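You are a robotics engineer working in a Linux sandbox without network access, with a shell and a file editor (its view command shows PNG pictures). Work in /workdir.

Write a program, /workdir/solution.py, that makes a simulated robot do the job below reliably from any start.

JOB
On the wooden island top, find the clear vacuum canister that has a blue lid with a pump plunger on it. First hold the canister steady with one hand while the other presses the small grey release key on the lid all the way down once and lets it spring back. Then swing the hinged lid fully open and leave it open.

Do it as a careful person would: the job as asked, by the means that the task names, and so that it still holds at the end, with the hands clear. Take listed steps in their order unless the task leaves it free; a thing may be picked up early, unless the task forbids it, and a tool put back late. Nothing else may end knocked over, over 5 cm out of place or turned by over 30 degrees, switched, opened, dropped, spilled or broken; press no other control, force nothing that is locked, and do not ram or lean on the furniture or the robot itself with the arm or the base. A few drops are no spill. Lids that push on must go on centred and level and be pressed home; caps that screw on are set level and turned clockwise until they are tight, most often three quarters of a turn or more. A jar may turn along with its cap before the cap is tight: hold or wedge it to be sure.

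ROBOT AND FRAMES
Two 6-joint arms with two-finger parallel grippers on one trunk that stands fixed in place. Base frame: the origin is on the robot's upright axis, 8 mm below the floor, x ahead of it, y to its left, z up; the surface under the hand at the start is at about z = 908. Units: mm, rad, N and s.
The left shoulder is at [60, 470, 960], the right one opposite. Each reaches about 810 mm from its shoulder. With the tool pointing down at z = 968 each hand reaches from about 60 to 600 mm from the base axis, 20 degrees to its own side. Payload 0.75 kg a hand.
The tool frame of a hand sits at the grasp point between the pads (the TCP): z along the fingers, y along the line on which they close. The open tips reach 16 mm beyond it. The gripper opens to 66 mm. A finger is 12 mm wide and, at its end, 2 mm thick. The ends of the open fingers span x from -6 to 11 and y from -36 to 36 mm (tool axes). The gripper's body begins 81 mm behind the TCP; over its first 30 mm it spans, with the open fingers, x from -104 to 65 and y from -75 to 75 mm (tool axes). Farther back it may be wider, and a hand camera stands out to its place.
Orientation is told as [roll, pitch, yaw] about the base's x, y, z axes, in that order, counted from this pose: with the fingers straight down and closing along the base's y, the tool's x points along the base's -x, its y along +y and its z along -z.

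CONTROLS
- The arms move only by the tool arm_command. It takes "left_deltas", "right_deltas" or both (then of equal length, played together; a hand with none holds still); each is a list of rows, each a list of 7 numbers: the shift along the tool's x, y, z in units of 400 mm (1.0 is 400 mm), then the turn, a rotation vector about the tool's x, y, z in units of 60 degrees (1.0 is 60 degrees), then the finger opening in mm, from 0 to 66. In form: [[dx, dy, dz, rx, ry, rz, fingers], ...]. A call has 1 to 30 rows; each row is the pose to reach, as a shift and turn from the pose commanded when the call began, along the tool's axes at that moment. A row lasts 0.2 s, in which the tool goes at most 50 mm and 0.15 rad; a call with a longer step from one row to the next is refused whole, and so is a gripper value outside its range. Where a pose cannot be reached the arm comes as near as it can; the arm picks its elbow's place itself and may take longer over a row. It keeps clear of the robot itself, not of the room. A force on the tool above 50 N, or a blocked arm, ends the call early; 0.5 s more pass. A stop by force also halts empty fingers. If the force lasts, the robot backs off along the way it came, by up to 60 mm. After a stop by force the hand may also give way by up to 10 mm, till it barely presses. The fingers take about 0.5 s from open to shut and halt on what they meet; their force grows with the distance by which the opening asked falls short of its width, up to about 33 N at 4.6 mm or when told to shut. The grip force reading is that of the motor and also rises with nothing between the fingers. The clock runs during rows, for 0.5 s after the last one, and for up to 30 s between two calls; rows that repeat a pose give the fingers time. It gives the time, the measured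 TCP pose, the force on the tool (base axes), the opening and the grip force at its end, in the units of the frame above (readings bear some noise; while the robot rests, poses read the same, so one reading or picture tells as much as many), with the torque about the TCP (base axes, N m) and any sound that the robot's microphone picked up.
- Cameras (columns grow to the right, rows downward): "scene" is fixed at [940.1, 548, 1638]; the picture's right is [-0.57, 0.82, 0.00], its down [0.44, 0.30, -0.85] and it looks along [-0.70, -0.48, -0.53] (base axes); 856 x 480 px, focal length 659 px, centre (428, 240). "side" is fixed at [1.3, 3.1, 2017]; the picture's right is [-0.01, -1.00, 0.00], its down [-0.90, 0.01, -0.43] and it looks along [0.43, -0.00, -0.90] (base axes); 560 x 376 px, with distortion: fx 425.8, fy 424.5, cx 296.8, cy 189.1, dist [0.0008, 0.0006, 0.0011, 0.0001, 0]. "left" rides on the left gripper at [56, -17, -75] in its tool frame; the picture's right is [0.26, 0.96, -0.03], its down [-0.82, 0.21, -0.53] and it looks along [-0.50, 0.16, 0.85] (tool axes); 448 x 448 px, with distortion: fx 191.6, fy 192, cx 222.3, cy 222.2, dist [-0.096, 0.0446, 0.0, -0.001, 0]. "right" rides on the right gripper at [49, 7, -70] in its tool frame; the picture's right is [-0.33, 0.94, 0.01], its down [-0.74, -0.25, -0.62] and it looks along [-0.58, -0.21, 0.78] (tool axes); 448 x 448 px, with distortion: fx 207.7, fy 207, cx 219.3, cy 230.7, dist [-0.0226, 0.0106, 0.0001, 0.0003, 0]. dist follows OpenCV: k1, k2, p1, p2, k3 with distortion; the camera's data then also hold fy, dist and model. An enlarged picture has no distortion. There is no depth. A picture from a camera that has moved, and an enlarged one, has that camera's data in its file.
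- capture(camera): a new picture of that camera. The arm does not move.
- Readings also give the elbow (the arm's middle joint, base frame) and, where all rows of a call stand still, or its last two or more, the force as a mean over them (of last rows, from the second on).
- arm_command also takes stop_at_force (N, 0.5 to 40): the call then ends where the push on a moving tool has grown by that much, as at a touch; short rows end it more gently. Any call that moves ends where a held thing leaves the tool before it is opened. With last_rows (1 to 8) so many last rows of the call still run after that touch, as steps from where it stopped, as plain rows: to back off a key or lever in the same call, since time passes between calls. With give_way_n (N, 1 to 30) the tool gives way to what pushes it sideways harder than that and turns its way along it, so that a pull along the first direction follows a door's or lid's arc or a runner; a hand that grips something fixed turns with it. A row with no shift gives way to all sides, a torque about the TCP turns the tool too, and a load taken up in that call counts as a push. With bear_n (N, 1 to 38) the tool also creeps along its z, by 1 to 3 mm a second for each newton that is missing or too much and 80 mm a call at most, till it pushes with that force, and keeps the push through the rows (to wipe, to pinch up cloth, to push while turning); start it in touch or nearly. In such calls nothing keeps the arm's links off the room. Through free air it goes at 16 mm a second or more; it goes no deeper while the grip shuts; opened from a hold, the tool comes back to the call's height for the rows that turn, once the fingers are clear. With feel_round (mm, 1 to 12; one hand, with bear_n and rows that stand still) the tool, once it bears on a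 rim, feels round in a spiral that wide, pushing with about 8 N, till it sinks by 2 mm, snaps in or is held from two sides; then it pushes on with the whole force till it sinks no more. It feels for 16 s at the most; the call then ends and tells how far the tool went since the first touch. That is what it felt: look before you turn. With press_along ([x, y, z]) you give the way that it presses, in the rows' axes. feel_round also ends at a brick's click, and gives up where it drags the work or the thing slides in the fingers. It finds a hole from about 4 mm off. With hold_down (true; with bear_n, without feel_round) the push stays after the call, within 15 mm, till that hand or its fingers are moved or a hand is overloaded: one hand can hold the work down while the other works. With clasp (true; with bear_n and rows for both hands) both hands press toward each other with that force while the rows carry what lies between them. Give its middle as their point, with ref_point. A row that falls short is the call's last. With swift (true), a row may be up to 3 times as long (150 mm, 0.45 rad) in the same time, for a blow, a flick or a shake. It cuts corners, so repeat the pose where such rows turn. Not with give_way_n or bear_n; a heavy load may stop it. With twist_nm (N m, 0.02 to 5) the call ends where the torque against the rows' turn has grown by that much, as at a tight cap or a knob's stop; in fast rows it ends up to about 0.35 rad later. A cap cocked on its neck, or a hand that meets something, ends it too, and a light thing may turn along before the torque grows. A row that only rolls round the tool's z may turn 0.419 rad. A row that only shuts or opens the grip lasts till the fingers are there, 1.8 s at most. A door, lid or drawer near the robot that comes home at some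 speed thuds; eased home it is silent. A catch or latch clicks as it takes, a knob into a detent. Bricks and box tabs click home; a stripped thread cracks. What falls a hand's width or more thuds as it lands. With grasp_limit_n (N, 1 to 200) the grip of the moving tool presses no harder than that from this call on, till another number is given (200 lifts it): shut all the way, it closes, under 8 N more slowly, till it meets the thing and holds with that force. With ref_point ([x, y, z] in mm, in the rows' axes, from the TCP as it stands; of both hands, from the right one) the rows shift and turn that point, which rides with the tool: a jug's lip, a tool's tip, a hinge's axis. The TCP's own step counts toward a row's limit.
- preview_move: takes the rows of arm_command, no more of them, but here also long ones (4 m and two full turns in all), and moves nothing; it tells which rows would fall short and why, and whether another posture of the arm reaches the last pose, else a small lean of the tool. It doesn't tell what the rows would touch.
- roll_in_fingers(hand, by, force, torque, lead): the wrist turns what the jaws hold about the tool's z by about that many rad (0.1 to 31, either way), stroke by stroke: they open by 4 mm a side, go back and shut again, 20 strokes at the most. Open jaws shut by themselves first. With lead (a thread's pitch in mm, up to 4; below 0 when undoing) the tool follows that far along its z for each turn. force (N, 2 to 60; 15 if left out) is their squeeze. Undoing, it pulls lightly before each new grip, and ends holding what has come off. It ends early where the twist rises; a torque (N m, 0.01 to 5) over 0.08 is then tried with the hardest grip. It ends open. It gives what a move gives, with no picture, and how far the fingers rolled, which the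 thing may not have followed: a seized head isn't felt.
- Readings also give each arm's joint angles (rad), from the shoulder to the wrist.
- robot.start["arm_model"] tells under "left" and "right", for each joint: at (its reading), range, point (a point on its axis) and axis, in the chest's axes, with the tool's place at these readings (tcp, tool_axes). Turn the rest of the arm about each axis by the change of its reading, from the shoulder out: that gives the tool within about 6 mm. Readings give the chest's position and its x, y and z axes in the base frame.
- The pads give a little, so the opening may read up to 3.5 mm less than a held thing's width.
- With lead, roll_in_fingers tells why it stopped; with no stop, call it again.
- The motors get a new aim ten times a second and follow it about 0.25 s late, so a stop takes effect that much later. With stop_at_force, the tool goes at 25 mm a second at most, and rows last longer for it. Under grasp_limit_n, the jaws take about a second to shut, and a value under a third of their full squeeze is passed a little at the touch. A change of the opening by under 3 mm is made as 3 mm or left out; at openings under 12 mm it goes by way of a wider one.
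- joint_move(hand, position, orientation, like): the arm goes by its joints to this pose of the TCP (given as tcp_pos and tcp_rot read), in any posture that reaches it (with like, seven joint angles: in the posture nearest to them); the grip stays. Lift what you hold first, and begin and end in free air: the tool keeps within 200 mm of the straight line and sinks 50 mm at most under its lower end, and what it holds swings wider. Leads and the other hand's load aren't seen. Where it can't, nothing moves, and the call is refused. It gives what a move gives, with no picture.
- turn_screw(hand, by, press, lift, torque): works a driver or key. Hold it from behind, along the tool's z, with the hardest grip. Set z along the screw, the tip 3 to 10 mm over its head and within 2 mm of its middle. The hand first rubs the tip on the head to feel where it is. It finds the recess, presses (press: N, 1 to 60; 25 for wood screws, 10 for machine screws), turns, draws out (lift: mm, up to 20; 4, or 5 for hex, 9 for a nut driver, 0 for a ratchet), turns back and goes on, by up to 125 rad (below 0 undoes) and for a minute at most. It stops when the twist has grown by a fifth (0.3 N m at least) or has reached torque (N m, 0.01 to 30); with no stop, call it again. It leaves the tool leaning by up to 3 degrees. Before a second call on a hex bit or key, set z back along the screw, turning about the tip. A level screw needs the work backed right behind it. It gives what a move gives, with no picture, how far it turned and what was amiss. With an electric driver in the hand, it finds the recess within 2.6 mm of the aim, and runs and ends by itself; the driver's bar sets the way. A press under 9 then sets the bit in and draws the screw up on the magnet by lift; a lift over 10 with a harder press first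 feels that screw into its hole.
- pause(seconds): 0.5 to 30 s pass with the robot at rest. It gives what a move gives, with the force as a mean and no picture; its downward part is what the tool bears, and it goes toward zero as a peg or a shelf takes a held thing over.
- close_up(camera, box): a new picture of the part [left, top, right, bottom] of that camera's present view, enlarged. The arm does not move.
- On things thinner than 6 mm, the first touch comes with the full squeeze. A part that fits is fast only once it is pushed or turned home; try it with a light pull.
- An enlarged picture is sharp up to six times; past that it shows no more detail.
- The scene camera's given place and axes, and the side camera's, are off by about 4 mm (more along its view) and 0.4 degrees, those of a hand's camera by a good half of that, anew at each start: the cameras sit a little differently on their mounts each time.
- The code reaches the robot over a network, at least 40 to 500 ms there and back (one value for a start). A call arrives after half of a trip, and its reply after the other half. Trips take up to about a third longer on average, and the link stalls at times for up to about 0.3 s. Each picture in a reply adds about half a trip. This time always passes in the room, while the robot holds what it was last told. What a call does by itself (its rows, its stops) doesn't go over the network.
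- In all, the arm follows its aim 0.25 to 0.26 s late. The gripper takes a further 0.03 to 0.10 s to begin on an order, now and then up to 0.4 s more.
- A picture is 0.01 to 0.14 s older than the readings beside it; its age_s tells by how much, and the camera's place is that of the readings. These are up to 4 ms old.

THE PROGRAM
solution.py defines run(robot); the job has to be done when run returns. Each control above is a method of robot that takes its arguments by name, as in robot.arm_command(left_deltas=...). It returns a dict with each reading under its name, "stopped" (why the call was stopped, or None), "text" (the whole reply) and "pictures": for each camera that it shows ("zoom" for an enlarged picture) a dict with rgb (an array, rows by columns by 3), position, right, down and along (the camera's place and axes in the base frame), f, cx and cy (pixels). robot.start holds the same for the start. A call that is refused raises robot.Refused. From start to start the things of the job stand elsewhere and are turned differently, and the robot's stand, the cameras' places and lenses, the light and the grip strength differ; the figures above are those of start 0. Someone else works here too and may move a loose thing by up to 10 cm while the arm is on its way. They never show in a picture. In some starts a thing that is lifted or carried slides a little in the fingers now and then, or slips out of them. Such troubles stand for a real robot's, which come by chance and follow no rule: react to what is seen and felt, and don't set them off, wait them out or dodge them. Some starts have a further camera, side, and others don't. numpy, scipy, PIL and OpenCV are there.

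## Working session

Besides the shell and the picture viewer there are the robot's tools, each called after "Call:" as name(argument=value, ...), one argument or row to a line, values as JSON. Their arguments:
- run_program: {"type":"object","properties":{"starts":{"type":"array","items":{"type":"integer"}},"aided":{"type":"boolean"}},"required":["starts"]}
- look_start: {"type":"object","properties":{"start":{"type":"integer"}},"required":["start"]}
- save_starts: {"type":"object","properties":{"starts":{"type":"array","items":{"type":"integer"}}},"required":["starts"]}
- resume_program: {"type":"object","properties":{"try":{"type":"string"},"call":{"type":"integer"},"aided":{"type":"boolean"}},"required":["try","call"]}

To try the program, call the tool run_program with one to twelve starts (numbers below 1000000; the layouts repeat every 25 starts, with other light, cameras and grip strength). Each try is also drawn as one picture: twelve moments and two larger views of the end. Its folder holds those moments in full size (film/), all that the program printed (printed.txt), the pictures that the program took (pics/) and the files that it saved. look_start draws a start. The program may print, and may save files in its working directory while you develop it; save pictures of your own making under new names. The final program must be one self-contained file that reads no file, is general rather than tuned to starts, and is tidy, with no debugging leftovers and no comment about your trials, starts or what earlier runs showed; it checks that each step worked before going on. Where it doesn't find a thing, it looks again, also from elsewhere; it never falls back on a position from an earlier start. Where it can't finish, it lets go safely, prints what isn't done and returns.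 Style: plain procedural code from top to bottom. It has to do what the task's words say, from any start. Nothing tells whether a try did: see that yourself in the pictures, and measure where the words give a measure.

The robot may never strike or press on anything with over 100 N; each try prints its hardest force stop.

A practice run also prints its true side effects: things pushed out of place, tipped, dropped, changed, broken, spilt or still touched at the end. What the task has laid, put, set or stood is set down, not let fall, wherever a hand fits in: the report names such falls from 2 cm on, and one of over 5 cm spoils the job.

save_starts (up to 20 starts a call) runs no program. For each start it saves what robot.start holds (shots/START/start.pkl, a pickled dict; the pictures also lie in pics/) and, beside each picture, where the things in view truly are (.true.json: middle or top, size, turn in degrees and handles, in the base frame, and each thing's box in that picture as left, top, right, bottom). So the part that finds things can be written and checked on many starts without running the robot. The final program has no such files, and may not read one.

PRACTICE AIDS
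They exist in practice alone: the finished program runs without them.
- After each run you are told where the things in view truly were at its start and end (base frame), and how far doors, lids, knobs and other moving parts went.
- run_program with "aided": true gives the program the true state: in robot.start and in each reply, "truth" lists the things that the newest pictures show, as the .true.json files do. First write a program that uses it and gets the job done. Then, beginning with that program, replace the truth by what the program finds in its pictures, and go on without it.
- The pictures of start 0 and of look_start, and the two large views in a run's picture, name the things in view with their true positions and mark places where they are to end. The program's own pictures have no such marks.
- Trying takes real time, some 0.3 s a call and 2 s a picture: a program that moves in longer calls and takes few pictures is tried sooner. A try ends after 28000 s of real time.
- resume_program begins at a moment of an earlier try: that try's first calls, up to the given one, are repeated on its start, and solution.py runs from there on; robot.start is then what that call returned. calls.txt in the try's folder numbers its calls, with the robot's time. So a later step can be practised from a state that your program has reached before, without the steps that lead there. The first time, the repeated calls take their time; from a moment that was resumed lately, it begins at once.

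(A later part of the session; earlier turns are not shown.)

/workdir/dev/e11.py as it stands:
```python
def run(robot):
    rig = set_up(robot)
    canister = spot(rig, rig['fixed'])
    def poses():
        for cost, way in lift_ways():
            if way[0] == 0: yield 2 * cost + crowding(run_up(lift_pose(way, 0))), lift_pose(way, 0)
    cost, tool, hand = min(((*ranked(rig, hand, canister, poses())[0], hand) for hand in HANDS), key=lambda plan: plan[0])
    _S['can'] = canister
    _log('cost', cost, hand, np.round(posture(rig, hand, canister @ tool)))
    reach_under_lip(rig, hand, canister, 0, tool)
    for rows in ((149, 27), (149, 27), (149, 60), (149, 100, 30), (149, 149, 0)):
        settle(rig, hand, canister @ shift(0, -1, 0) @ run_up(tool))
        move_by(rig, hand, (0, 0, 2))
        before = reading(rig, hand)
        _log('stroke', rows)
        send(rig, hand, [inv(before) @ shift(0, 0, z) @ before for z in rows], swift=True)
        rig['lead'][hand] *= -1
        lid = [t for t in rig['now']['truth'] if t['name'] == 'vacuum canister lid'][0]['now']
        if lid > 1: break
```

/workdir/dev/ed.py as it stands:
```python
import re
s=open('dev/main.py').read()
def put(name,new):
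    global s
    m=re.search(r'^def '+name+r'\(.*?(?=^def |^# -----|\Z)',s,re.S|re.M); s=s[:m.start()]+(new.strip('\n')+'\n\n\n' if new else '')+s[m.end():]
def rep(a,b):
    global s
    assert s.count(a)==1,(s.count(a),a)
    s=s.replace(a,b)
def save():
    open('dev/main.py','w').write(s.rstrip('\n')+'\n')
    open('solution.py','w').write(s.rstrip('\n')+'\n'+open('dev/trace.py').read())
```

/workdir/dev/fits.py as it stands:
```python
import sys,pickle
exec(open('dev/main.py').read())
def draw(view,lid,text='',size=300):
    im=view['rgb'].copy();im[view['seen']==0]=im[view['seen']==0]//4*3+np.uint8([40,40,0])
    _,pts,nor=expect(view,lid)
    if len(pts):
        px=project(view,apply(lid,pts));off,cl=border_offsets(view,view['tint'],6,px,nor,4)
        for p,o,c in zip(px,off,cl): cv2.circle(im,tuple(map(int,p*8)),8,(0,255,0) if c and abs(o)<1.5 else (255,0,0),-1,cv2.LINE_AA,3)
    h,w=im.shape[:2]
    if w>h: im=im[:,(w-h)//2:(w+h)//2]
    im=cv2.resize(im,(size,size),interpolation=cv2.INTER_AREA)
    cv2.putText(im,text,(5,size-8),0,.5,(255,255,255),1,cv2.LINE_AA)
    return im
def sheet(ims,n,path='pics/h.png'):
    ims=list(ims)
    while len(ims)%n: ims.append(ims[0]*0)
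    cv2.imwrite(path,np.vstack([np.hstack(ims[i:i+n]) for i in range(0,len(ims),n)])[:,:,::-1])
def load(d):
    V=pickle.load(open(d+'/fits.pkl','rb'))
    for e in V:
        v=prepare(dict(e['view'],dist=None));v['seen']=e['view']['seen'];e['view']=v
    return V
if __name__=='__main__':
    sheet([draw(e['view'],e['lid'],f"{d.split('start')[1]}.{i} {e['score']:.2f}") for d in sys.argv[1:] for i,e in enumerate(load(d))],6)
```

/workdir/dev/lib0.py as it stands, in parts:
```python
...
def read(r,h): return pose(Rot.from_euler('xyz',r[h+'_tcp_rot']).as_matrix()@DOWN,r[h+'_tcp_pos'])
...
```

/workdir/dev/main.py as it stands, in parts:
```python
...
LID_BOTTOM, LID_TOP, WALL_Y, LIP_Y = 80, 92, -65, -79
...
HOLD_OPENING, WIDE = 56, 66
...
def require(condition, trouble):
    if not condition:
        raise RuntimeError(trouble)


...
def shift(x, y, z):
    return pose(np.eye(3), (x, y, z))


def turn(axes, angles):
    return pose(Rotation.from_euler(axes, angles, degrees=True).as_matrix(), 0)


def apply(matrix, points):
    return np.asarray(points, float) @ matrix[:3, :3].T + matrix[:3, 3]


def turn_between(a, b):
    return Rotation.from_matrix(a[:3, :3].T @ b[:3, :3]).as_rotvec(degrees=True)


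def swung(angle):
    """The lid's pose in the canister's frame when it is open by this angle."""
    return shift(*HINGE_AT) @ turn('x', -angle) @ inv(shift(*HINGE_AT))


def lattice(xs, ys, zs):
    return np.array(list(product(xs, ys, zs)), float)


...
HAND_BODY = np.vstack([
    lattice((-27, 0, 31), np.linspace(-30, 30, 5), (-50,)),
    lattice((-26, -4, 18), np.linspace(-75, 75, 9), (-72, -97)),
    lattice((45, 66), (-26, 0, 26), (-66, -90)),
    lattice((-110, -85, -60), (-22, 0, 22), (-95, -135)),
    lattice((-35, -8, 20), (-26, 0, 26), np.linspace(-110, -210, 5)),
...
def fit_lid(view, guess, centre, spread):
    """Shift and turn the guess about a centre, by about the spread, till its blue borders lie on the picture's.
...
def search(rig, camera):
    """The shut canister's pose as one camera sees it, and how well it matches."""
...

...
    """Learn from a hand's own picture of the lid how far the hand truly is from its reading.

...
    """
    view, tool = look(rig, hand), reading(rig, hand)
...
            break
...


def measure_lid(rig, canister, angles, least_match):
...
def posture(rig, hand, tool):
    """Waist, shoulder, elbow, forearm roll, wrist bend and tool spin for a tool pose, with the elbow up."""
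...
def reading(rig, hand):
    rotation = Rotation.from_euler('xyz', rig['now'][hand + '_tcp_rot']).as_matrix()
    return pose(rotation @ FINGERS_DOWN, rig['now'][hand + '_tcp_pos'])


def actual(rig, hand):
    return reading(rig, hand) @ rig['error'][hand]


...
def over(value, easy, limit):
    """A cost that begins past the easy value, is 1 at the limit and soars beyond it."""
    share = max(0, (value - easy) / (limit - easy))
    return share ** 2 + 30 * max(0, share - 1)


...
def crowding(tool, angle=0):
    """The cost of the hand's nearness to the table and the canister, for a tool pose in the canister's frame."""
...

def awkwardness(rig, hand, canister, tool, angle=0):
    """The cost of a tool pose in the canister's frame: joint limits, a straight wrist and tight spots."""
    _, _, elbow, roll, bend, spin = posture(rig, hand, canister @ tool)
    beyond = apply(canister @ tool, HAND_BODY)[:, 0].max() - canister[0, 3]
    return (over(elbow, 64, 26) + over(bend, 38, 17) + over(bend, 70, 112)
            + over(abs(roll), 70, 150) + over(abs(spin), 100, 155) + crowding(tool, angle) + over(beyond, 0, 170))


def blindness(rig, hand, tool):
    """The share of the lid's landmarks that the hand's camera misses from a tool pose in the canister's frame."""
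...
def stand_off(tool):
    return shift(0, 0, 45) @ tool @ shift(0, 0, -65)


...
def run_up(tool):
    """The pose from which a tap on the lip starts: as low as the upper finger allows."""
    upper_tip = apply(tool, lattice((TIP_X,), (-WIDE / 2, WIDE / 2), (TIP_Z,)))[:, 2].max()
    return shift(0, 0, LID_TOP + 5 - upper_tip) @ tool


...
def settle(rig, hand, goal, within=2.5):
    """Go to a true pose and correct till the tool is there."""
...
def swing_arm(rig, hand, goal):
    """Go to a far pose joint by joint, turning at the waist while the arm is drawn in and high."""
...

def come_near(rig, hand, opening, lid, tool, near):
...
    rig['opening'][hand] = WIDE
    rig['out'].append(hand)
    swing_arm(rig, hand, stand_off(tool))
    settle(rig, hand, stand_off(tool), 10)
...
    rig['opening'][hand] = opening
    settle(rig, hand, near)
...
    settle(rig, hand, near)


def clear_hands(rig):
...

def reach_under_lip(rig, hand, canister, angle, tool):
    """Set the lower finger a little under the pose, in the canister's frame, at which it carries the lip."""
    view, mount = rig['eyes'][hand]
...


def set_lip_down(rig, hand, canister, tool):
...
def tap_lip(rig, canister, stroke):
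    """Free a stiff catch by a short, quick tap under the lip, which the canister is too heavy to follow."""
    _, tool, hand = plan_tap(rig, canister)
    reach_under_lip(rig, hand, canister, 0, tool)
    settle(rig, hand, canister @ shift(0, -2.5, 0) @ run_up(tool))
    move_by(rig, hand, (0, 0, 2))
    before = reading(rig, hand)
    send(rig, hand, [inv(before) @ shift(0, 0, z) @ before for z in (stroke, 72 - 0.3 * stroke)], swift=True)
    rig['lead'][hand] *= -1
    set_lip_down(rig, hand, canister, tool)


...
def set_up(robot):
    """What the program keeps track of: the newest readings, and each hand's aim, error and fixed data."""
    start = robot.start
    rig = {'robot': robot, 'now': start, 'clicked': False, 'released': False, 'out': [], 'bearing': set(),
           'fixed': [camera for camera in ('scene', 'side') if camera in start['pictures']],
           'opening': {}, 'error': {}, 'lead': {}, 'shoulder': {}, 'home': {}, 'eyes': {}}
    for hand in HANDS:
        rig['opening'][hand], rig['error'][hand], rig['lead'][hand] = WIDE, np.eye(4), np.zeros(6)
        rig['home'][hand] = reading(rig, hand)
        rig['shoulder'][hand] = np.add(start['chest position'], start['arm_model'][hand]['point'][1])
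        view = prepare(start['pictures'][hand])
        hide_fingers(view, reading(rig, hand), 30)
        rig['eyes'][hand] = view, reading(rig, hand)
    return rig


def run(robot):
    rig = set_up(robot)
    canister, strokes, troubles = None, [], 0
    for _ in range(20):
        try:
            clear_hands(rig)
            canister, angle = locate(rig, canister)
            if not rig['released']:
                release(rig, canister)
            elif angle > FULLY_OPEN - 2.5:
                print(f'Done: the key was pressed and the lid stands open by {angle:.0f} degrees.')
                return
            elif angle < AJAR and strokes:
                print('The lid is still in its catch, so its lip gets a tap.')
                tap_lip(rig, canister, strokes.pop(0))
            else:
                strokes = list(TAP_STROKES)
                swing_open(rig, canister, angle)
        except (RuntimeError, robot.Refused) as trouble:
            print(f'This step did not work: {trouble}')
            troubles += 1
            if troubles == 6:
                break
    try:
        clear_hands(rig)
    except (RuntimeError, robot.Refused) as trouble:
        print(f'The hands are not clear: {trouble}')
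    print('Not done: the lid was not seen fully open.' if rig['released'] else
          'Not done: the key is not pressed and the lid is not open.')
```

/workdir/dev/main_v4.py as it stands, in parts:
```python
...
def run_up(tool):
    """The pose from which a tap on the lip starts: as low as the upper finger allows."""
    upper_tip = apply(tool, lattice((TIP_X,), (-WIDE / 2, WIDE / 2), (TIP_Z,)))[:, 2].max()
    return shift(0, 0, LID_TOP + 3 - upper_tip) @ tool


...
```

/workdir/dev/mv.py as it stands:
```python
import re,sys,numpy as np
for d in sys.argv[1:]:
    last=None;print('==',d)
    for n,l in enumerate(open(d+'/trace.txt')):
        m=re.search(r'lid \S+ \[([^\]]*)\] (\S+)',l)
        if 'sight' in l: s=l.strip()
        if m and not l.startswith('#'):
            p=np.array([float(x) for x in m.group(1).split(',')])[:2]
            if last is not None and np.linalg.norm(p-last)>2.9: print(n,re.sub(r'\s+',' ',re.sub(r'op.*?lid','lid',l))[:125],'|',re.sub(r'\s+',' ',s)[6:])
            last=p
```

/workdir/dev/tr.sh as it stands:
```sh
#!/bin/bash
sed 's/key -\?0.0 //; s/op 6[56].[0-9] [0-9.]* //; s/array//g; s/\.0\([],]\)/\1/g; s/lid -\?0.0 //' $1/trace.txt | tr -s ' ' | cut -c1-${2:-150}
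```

View /workdir/pics/h.png

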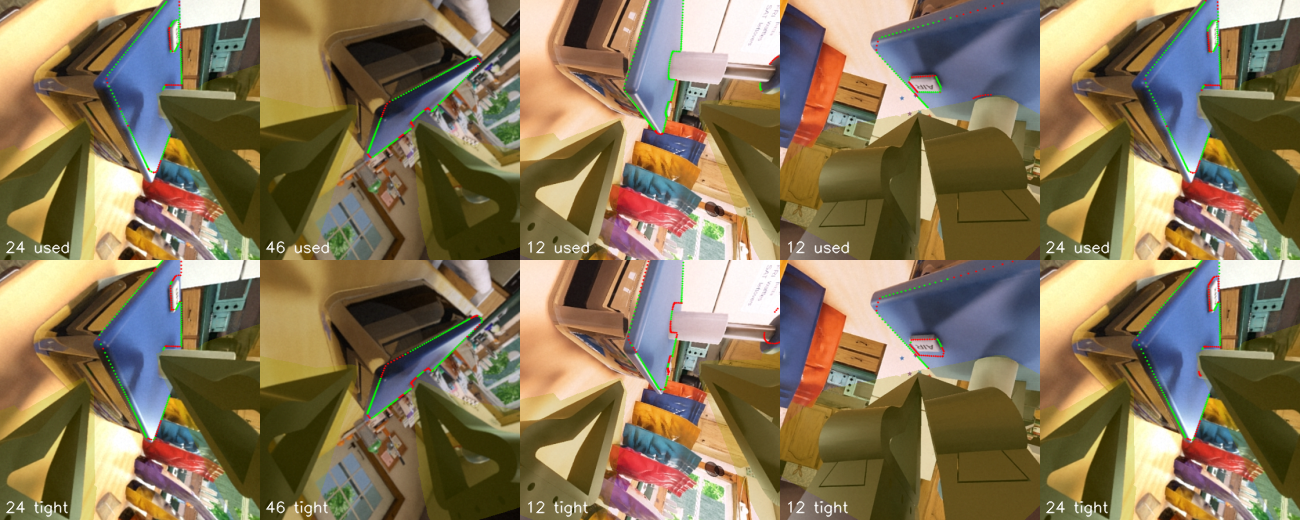

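```bash
cd /workdir && python3 - <<'E'
exec(open('dev/ed.py').read())
put('sight','''
def sight(rig, hand, lid, doubt):
    """Learn from a hand's own picture of the lid how far the hand truly is from its reading.

    The doubt tells about how far off the present estimate may be; a fit that is twice as far off does not count.
    """
    view, tool = look(rig, hand), reading(rig, hand)
    guess = tool @ inv(actual(rig, hand)) @ lid
    best, best_match = None, 0.5
    for offset, spread in product(sorted(lattice(*[(0, -doubt, doubt)] * 3), key=norm), (8, 3)):
        seen, match = fit_lid(view, shift(*offset) @ guess, tool, np.repeat((spread, spread / 2), 3))
        error = inv(tool) @ lid @ inv(seen) @ tool
        if match > best_match and norm((error - rig['error'][hand])[:3, 3]) < 2 * doubt:
            best, best_match = error, match
        if best_match > 0.75:
            break
    require(best is not None, f'the {hand} hand does not see the lid where it was')
    rig['error'][hand] = best
''')
put('come_near','''
def come_near(rig, hand, opening, lid, tool, near):
    """Bring a hand to a pose near its working pose, correcting it by its own camera on the way and there."""
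    rig['opening'][hand] = WIDE
    rig['out'].append(hand)
    swing_arm(rig, hand, stand_off(tool))
    settle(rig, hand, stand_off(tool), 10)
    sight(rig, hand, lid, 24)
    rig['opening'][hand] = opening
    settle(rig, hand, near)
    sight(rig, hand, lid, 6)
    settle(rig, hand, near)
''')
put('reach_under_lip','''
def reach_under_lip(rig, hand, canister, angle, tool):
    """Set the lower finger a little under the pose, in the canister's frame, at which it carries the lip."""
    view, mount = rig['eyes'][hand]
    eye_over_lid = apply(tool @ inv(mount), view['position'])[2] - LID_TOP
    near = shift(0, -30, max(-5, 25 - eye_over_lid)) @ tool
    come_near(rig, hand, WIDE, canister @ swung(angle), canister @ tool, canister @ near)
    for out, within in ((25, 8), (7, 4)):
        settle(rig, hand, canister @ shift(*apply(turn('x', -angle), (0, -out, -14))) @ tool, within)
''')
rep("canister @ shift(0, -1, 0) @ run_up(tool)","canister @ shift(0, -2.5, 0) @ run_up(tool)")
rep("shift(0, 0, LID_TOP + 3 - upper_tip)","shift(0, 0, LID_TOP + 5 - upper_tip)")
save()
E
cat > dev/t11.py <<'E'
exec(open('dev/fits.py').read().split("if __name__")[0])
import glob
from multiprocessing import Pool
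def one(d):
    global look,reading
    try: V=load(d)
    except Exception: return []
    R=[]
    for a,e in zip(V,V[1:]):
        if e['spread'][3]==4 and a['spread'][3]==4 and norm(a['centre'][:3,3]-e['centre'][:3,3])<130 and norm(turn_between(a['centre'],e['centre']))<20:
            E=inv(a['centre'])@a['guess']@inv(a['lid'])@a['centre'];rig={'error':{'h':E}}
            look=lambda r,h:e['view'];reading=lambda r,h:e['centre']
            old=inv(e['centre'])@a['guess']@inv(e['lid'])@e['centre']
            try: sight(rig,'h',a['guess'],6);R.append((d[5:],e['line'],round(float(norm((rig['error']['h']-old)[:3,3])),1),round(float(norm((rig['error']['h']-E)[:3,3])),1)))
            except RuntimeError: R.append((d[5:],e['line'],99,99))
    return R
R=sum(Pool(4).map(one,sorted(glob.glob('runs/02[015]_*'))),[])
print(len(R),[r for r in R if r[2]>2.5])
E
OMP_NUM_THREADS=1 python3 dev/t11.py; grep -h "sight" runs/02[015]_*/trace.txt | python3 -c "
import sys,re,numpy as np
v=[np.linalg.norm([float(x) for x in re.search(r'E \[([^\]]*)\]',l).group(1).split()]) for l in sys.stdin]
print(np.percentile(v,[50,90,99,100]).round())"
```

```text
116 [('021_start19', 56, 2.9, 2.6), ('021_start20', 55, 5.4, 4.4), ('021_start22', 61, 4.3, 4.3), ('021_start22', 114, 4.6, 2.8), ('021_start24', 7, 16.7, 2.9), ('021_start43', 166, 6.3, 5.2), ('025_start12', 26, 7.1, 4.9), ('025_start20', 61, 6.6, 4.4), ('025_start20', 167, 22.7, 2.6), ('025_start24', 7, 16.0, 3.3), ('025_start24', 56, 3.6, 1.5)]
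[18. 28. 39. 41.]
```

```bash
cd /workdir && cat > dev/t12.py <<'E'
exec(open('dev/fits.py').read().split("if __name__")[0])
np.set_printoptions(suppress=True,precision=1,linewidth=200)
V=load('runs/025_start12');k=[i for i,e in enumerate(V) if e['line']==26][0];a,e=V[k-1],V[k]
E=inv(a['centre'])@a['guess']@inv(a['lid'])@a['centre'];tool=e['centre'];lid=a['guess'];guess=tool@inv(tool@E)@lid
R=[]
for offset, spread in product(sorted(lattice(*[(0, -6, 6)] * 3), key=norm), (8, 3)):
    seen,m=fit_lid(e['view'],shift(*offset)@guess,tool,np.repeat((spread,spread/2),3))
    R.append((m,spread,apply(inv(seen)@tool,(3.5,0,16)),seen))
R.sort(key=lambda r:-r[0])
print('prior',apply(inv(guess)@tool,(3.5,0,16)),'used',apply(inv(e['lid'])@tool,(3.5,0,16)),e['score'])
for r in R[:12]: print(round(r[0],2),r[1],r[2])
sheet([draw(a['view'],a['lid'],'first',430),draw(e['view'],e['lid'],'used',430),draw(e['view'],R[0][3],'new',430)],3)
E
python3 dev/t12.py; dev/tr.sh runs/025_start12 110 | sed -n '24,42p'
```

```text
prior [ 49.4 -38.7 119.5] used [ 46.5 -44.  125.9] 0.6864406779661016
0.81 3 [ 47.5 -37.8 123.9]
0.8 3 [ 46.4 -37.3 123.5]
0.78 3 [ 48.4 -36.5 122.9]
0.78 8 [ 47.6 -37.7 123.8]
0.76 3 [ 45.7 -37.9 124.2]
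0.72 3 [ 49.9 -36.8 122.5]
0.69 8 [ 46.5 -44.  125.9]
0.68 8 [ 46.8 -43.7 125.6]
0.68 8 [ 46.8 -44.1 126.2]
0.68 3 [ 47.9 -35.  122.6]
0.68 8 [ 46.8 -43.7 125.6]
0.67 8 [ 46.7 -44.3 126.1]
34.2 r settle<come_n 1 [ 20.1 -78.1 182.2] F [13 6 6] op 0.0 21.8 [475, -59, 940] 25.0 0 
 sight right 6 0.89 E [-7.3 -4.6 8.7] [-2.7 1.1 -5.6]
37.1 r settle<come_n 9 [ 49.4 -38.7 119.5] F [-6 -4 1] op 0.0 21.8 [475, -59, 940] 25.0 0 
 sight right 7 0.69 E [ -6.8 -10.7 15.3] [-6. -0. -4.9]
38.8 r settle<come_n 1 [ 50.3 -36.1 111.8] F [19 9 2] op 0.0 22.1 [475, -59, 940] 25.0 0 
39.6 r settle<come_n 1 [ 50.6 -36.5 112.1] F [20 10 -2] op 0.0 22.0 [475, -59, 940] 25.0 0 
40.4 r settle<come_n 1 [ 49.1 -35.9 119.7] F [21 14 0] op 0.0 22.2 [475, -59, 940] 25.0 0 
41.4 r lower<touch_ 2 [ 49.4 -35. 120.9] F [11 6 4] op 0.0 22.2 [475, -59, 940] 25.0 0 
42.3 r lower<touch_ 1 [ 49.3 -35.2 119.8] F [9 5 5] op 0.0 21.7 [475, -59, 940] 25.0 0 
43.3 r lower<touch_ 1 [ 48.9 -35.1 117.7] F [9 5 5] op 0.0 21.8 [475, -59, 940] 25.0 0 
44.1 r lower<touch_ 1 [ 48.5 -35.3 115.7] F [9 4 5] op 0.0 21.8 [475, -59, 940] 25.0 0 
45.0 r lower<touch_ 1 [ 49. -35.5 115.2] F [9 3 6] op 0.0 21.8 [475, -59, 940] 25.0 0 
45.9 r lower<touch_ 1 [ 48.9 -35.2 113.6] F [6 4 6] op 0.0 22.1 [475, -59, 940] 25.0 0 
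46.7 r lower<touch_ 1 [ 48. -35.4 110.6] F [5 3 5] op 0.0 21.9 [475, -59, 940] 25.0 0 
47.5 r lower<touch_ 1 [ 48.6 -35.3 111.1] F [4 2 6] op 0.0 22.1 [475, -59, 940] 25.0 0 
48.3 r lower<touch_ 1 [ 48.2 -35.3 108.7] F [5 3 7] op 0.0 22.3 [475, -59, 940] 25.0 0 
49.2 r lower<touch_ 1 [ 49. -36.1 105.3] F [-18 -10 -3] op 0.0 22.1 [475, -59, 940] 25.0 0 
50.0 r lower<touch_ 1 [ 50.4 -35.8 103.3] F [-1 0 4] op 0.0 21.7 [475, -59, 940] 25.0 0 
51.3 r lower<touch_ 1 [ 50.2 -35.1 101.5] F [4 3 6] op 0.0 22.4 [475, -59, 940] 25.0 0 
```

View /workdir/pics/h.png

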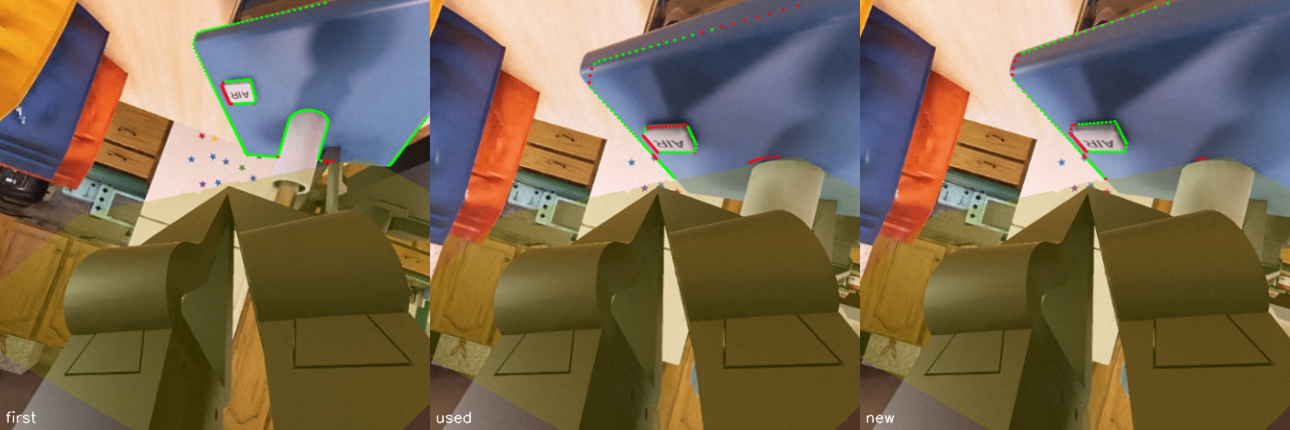

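```bash
cd /workdir && python3 - <<'E'
exec(open('dev/ed.py').read())
rep("if best_match > 0.75:","if best_match > 0.85:")
rep("sight(rig, hand, lid, 24)","sight(rig, hand, lid, 27)")
put('awkwardness','''
def awkwardness(rig, hand, canister, tool, angle=0):
    """The cost of a tool pose in the canister's frame: joint limits, tight spots and likeness to poses that failed."""
    _, _, elbow, roll, bend, spin = posture(rig, hand, canister @ tool)
    beyond = apply(canister @ tool, HAND_BODY)[:, 0].max() - canister[0, 3]
    repeats = sum(norm(turn_between(failed, canister @ tool)) < 20 for failed in rig['failed'])
    return (over(elbow, 64, 26) + over(bend, 38, 17) + over(bend, 70, 112) + over(abs(roll), 70, 150)
            + over(abs(spin), 100, 155) + crowding(tool, angle) + over(beyond, 0, 170) + repeats / 2)
''')
rep("""'out': [], 'bearing': set(),
""","""'out': [], 'bearing': set(), 'failed': [],
""")
rep("canister, strokes, troubles = None, [], 0","canister, strokes, troubles = None, [], 0")
rep("""            troubles += 1
""","""            rig['failed'] += [actual(rig, hand) for hand in rig['out'][-1:]]
            troubles += 1
""")
save()
E
awk 'length>120{print FILENAME": "FNR" "length}' dev/main.py
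```

```text
dev/main.py: 345 121
dev/main.py: 355 121
dev/main.py: 586 122
```

Call:
run_program(
  starts=[43,18,20,13],
  aided=true,
)

```text
start 43: the program ran to its end; ended at 456 s after 236 calls; force stops 0; side effects: vacuum box lid was not taken as far as it goes; picture: runs/026_start43/film.png
truly, at the start (base frame, mm): vacuum canister middle [529.0, 207.0, 935.0], turned 13.0 degrees; vacuum release key middle [586.0, 179.0, 990.0], slid to -0.0 (shut 0.0, open 3.0); vacuum canister lid middle [530.0, 201.0, 983.0], turned to -0.0 degrees (shut 0.0, open 100.0); vacuum pump plunger middle [529.0, 207.0, 1082.0], slid to -0.0 (shut 0.0, open 40.0)
truly, at the end (base frame, mm): vacuum canister middle [539.0, 246.0, 935.0], turned 39.0 degrees; vacuum release key middle [603.0, 247.0, 990.0], slid to -0.0 (shut 0.0, open 3.0); vacuum canister lid middle [543.0, 242.0, 983.0], turned to -0.0 degrees (shut 0.0, open 100.0); vacuum pump plunger middle [539.0, 246.0, 1082.0], slid to -0.0 (shut 0.0, open 40.0)
truly, parts that move: vacuum release key slides from 0 (shut) to 3 (open) mm: -0 at the start, -0 to 3 on the way, -0 at the end; vacuum canister lid turns from 0 (shut) to 100 (open) degrees: -0 at the start, -0 to -0 on the way, -0 at the end; vacuum pump plunger slides from 0 (shut) to 40 (open) mm: -0 at the start, -0 to -0 on the way, -0 at the end; island left drawer slides from 0 (shut) to 300 (open) mm: 0 at the start, 0 to 0 on the way, 0 at the end
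This step did not work: the left hand does not see the lid where it was
This step did not work: the left hand does not see the lid where it was
This step did not work: the left hand does not see the lid where it was
This step did not work: the left hand does not see the lid where it was
This step did not work: the left hand does not see the lid where it was
This step did not work: the right hand cannot get to its place
Not done: the lid was not seen fully open.

start 18: the program ran to its end; ended at 134 s after 96 calls; force stops 0; side effects: none; picture: runs/026_start18/film.png
truly, at the start (base frame, mm): vacuum canister middle [529.0, 207.0, 935.0], turned 13.0 degrees; vacuum release key middle [586.0, 179.0, 990.0], slid to -0.0 (shut 0.0, open 3.0); vacuum canister lid middle [530.0, 201.0, 983.0], turned to -0.0 degrees (shut 0.0, open 100.0); vacuum pump plunger middle [529.0, 207.0, 1082.0], slid to -0.0 (shut 0.0, open 40.0)
truly, at the end (base frame, mm): vacuum canister middle [526.0, 212.0, 935.0], turned 12.0 degrees; vacuum release key middle [555.0, 315.0, 1085.0], slid to -0.0 (shut 0.0, open 3.0); vacuum canister lid middle [509.0, 292.0, 1053.0], turned to 100.0 degrees (shut 0.0, open 100.0); vacuum pump plunger middle [489.0, 386.0, 1029.0], slid to -0.0 (shut 0.0, open 40.0)
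truly, parts that move: vacuum release key slides from 0 (shut) to 3 (open) mm: -0 at the start, -0 to 3 on the way, -0 at the end; vacuum canister lid turns from 0 (shut) to 100 (open) degrees: -0 at the start, -0 to 100 on the way, 100 at the end; vacuum pump plunger slides from 0 (shut) to 40 (open) mm: -0 at the start, -0 to -0 on the way, -0 at the end; island left drawer slides from 0 (shut) to 300 (open) mm: 0 at the start, 0 to 0 on the way, 0 at the end
Done: the key was pressed and the lid stands open by 100 degrees.

start 20: the program ran to its end; ended at 232 s after 164 calls; force stops 0; side effects: none; picture: runs/026_start20/film.png
truly, at the start (base frame, mm): vacuum canister middle [460.0, -18.0, 939.0], turned -50.0 degrees; vacuum release key middle [461.0, -82.0, 994.0], slid to -0.0 (shut 0.0, open 3.0); vacuum canister lid middle [455.0, -22.0, 987.0], turned to -0.0 degrees (shut 0.0, open 100.0); green shaker lid middle [704.0, -455.0, 1091.0], turned -83.0 degrees; green shaker bottle middle [704.0, -455.0, 982.0], turned -83.0 degrees
truly, at the end (base frame, mm): vacuum canister middle [463.0, -13.0, 939.0], turned -51.0 degrees; vacuum release key middle [568.0, 8.0, 1089.0], slid to -0.0 (shut 0.0, open 3.0); vacuum canister lid middle [526.0, 39.0, 1057.0], turned to 100.0 degrees (shut 0.0, open 100.0); green shaker lid middle [704.0, -455.0, 1091.0], turned -83.0 degrees; green shaker bottle middle [704.0, -455.0, 982.0], turned -83.0 degrees
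truly, parts that move: vacuum release key slides from 0 (shut) to 3 (open) mm: -0 at the start, -0 to 3 on the way, -0 at the end; vacuum canister lid turns from 0 (shut) to 100 (open) degrees: -0 at the start, -0 to 100 on the way, 100 at the end; vacuum pump plunger slides from 0 (shut) to 40 (open) mm: -0 at the start, -0 to -0 on the way, -0 at the end; island left drawer slides from 0 (shut) to 300 (open) mm: 0 at the start, 0 to 0 on the way, 0 at the end
The lid is still in its catch, so its lip gets a tap.
Done: the key was pressed and the lid stands open by 99 degrees.

start 13: the program ran to its end; ended at 252 s after 163 calls; force stops 0; side effects: none; picture: runs/026_start13/film.png
truly, at the start (base frame, mm): vacuum canister middle [449.0, -8.0, 934.0], turned 11.0 degrees; vacuum release key middle [506.0, -38.0, 989.0], slid to -0.0 (shut 0.0, open 3.0); vacuum canister lid middle [451.0, -14.0, 982.0], turned to -0.0 degrees (shut 0.0, open 100.0); kitchen scale tare button middle [619.0, -448.0, 913.0], slid to -0.0 (shut 0.0, open 2.0)
truly, at the end (base frame, mm): vacuum canister middle [452.0, -10.0, 934.0], turned 12.0 degrees; vacuum release key middle [481.0, 92.0, 1084.0], slid to -0.0 (shut 0.0, open 3.0); vacuum canister lid middle [435.0, 69.0, 1052.0], turned to 100.0 degrees (shut 0.0, open 100.0); vacuum pump plunger middle [415.0, 164.0, 1028.0], slid to -0.0 (shut 0.0, open 40.0); kitchen scale tare button middle [619.0, -448.0, 913.0], slid to -0.0 (shut 0.0, open 2.0)
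truly, parts that move: vacuum release key slides from 0 (shut) to 3 (open) mm: -0 at the start, -0 to 3 on the way, -0 at the end; vacuum canister lid turns from 0 (shut) to 100 (open) degrees: -0 at the start, -0 to 100 on the way, 100 at the end; kitchen scale tare button slides from 0 (shut) to 2 (open) mm: -0 at the start, -0 to -0 on the way, -0 at the end; vacuum pump plunger slides from 0 (shut) to 40 (open) mm: -0 at the start, -0 to -0 on the way, -0 at the end; island left drawer slides from 0 (shut) to 300 (open) mm: 0 at the start, 0 to 0 on the way, 0 at the end; island right drawer slides from 0 (shut) to 300 (open) mm: 0 at the start, 0 to 0 on the way, 0 at the end
The lid is still in its catch, so its lip gets a tap.
Done: the key was pressed and the lid stands open by 100 degrees.
```

```bash
cd /workdir && dev/tr.sh runs/026_start43 125 | grep -n "sight\|## plan\|## weigh" | cut -c1-125; python3 dev/mv.py runs/026_start43 | cut -c1-130; cat > dev/t5.py <<'E'
exec(open('dev/fits.py').read().split("if __name__")[0])
V=load('runs/026_start43')
K=[i for i,e in enumerate(V) if e['spread'][3] in (4,1.5) and e['score']<0.62]
sheet([draw(V[i]['view'],V[i]['lid'],f"{i} {V[i]['score']:.2f}",320) for i in sorted(set([K[0]-1]+K))[:8]],4)
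E
python3 dev/t5.py
```

```text
3:## plan_release [16.81, 'right', (([-78.7, -47. , 78. ]), -64.7), 'left', (([ 53.6, -27.4, 106.8]), -85.6)] [0.82, 0.98] 
6: sight right 4 0.87 E [-12.8 1.7 20.4] [ 1. -1.9 -7.1]
10: sight right 5 0.86 E [-14.1 0.5 21.8] [ 1. -1.9 -7.2]
25: sight left 6 0.93 E [-10.3 1.6 25.7] [-1.4 3.3 -2.9]
30: sight left 7 0.0 E [-11.7 0.2 25.2] [-1.4 3.3 -2.9]
38:## plan_release [17.81, 'right', (([-78.7, -47. , 78. ]), -64.7), 'left', (([ 53.6, -27.4, 106.8]), -85.6)] [0.82, 0.98] (
41: sight right 10 0.87 E [-13.2 1.1 21.4] [ 0.9 -1.8 -7.2]
43: sight right 11 0.86 E [-13.9 0. 22.2] [ 1. -1.9 -7.2]
56: sight left 12 0.93 E [-10.6 1.2 25.8] [-1.3 3.3 -3. ]
58: sight left 13 0 E [-11.9 -0.2 25.3] [-1.3 3.3 -3. ]
66:## plan_release [18.81, 'right', (([-78.7, -47. , 78. ]), -64.7), 'left', (([ 53.6, -27.4, 106.8]), -85.6)] [0.83, 0.98] (
69: sight right 16 0.87 E [-13.4 1.1 21.3] [ 0.9 -1.8 -7.2]
72: sight right 17 0.85 E [-14.7 -1.1 22.7] [ 0.8 -1.9 -7.3]
86: sight left 18 0.93 E [-10.5 1.2 26.1] [-1.4 3.3 -2.9]
89: sight left 19 0 E [-12.1 0.1 25.4] [-1.4 3.3 -2.9]
97:## plan_release [19.81, 'right', (([-78.7, -47. , 78. ]), -64.7), 'left', (([ 53.6, -27.4, 106.8]), -85.6)] [0.81, 0.98] (
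101: sight right 22 0.85 E [-13.3 1.2 21. ] [ 1. -1.9 -7.2]
109: sight right 23 0.92 E [-14.6 -0.6 22.5] [ 0.8 -1.8 -7.3]
125: sight left 24 0.92 E [-10.2 1.4 26.1] [-1.4 3.3 -2.9]
127: sight left 25 0 E [-11.5 -0.4 25.5] [-1.4 3.3 -2.9]
135:## plan_release [20.81, 'right', (([-78.7, -47. , 78. ]), -64.7), 'left', (([ 53.6, -27.4, 106.8]), -85.6)] [0.82, 0.98] 
138: sight right 28 0.9 E [-13.7 1.5 21.5] [ 0.9 -1.8 -7.3]
141: sight right 29 0.86 E [-14. 0.8 21.6] [ 1.1 -2.1 -7.1]
155: sight left 30 0.94 E [-10.5 1.4 26.1] [-1.2 3.3 -2.8]
158: sight left 31 0 E [-12.4 0.1 25.3] [-1.2 3.3 -2.8]
166:## plan_release [21.24, 'right', (([-78.7, -47. , 78. ]), -64.7), 'left', (([ 45.1, -27.3, 109.5]), -2.6)] [0.81, 0.98] (
169: sight right 34 0.87 E [-13. 1.4 20.5] [ 1. -2. -7.1]
171: sight right 35 0.86 E [-14.2 -0.2 22.2] [ 1. -1.6 -7.1]
183: sight left 36 0.93 E [-7.9 -0.5 28.5] [-2.9 -2.5 -3.2]
185: sight left 37 0.92 E [-5.5 -1.5 27.5] [-3.7 -1.8 -4.3]
210:## plan_lift [52.78, 'right', (-45, 15, 60, 180, 0, -20)] [0.83, 0.29] ('true', -0, [539, 246, 935], 39, 0)
214: sight right 40 0.89 E [ 1.3 -17.2 6.9] [ 0.7 -1. -6.4]
223: sight right 41 0.92 E [ 1.4 -17.6 8.1] [ 0.1 -1.4 -6.8]
== runs/026_start43
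203 401.4 l clear_ 6 [ 58.9 11.9 192.3] F [-30 3 -12] lid -0.0 [550.0, 247.0, 935.0] 37.0 0  | left 37 0.92 E [-5.5 -1.5 27.5] [-3
204 408.1 l swing_<clear_ 30 [-244.1 82.5 298.4] F [ 12 -14 16] lid -0.0 [539.0, 246.0, 935.0] 39.0 0  | left 37 0.92 E [-5.5 -1.5
```

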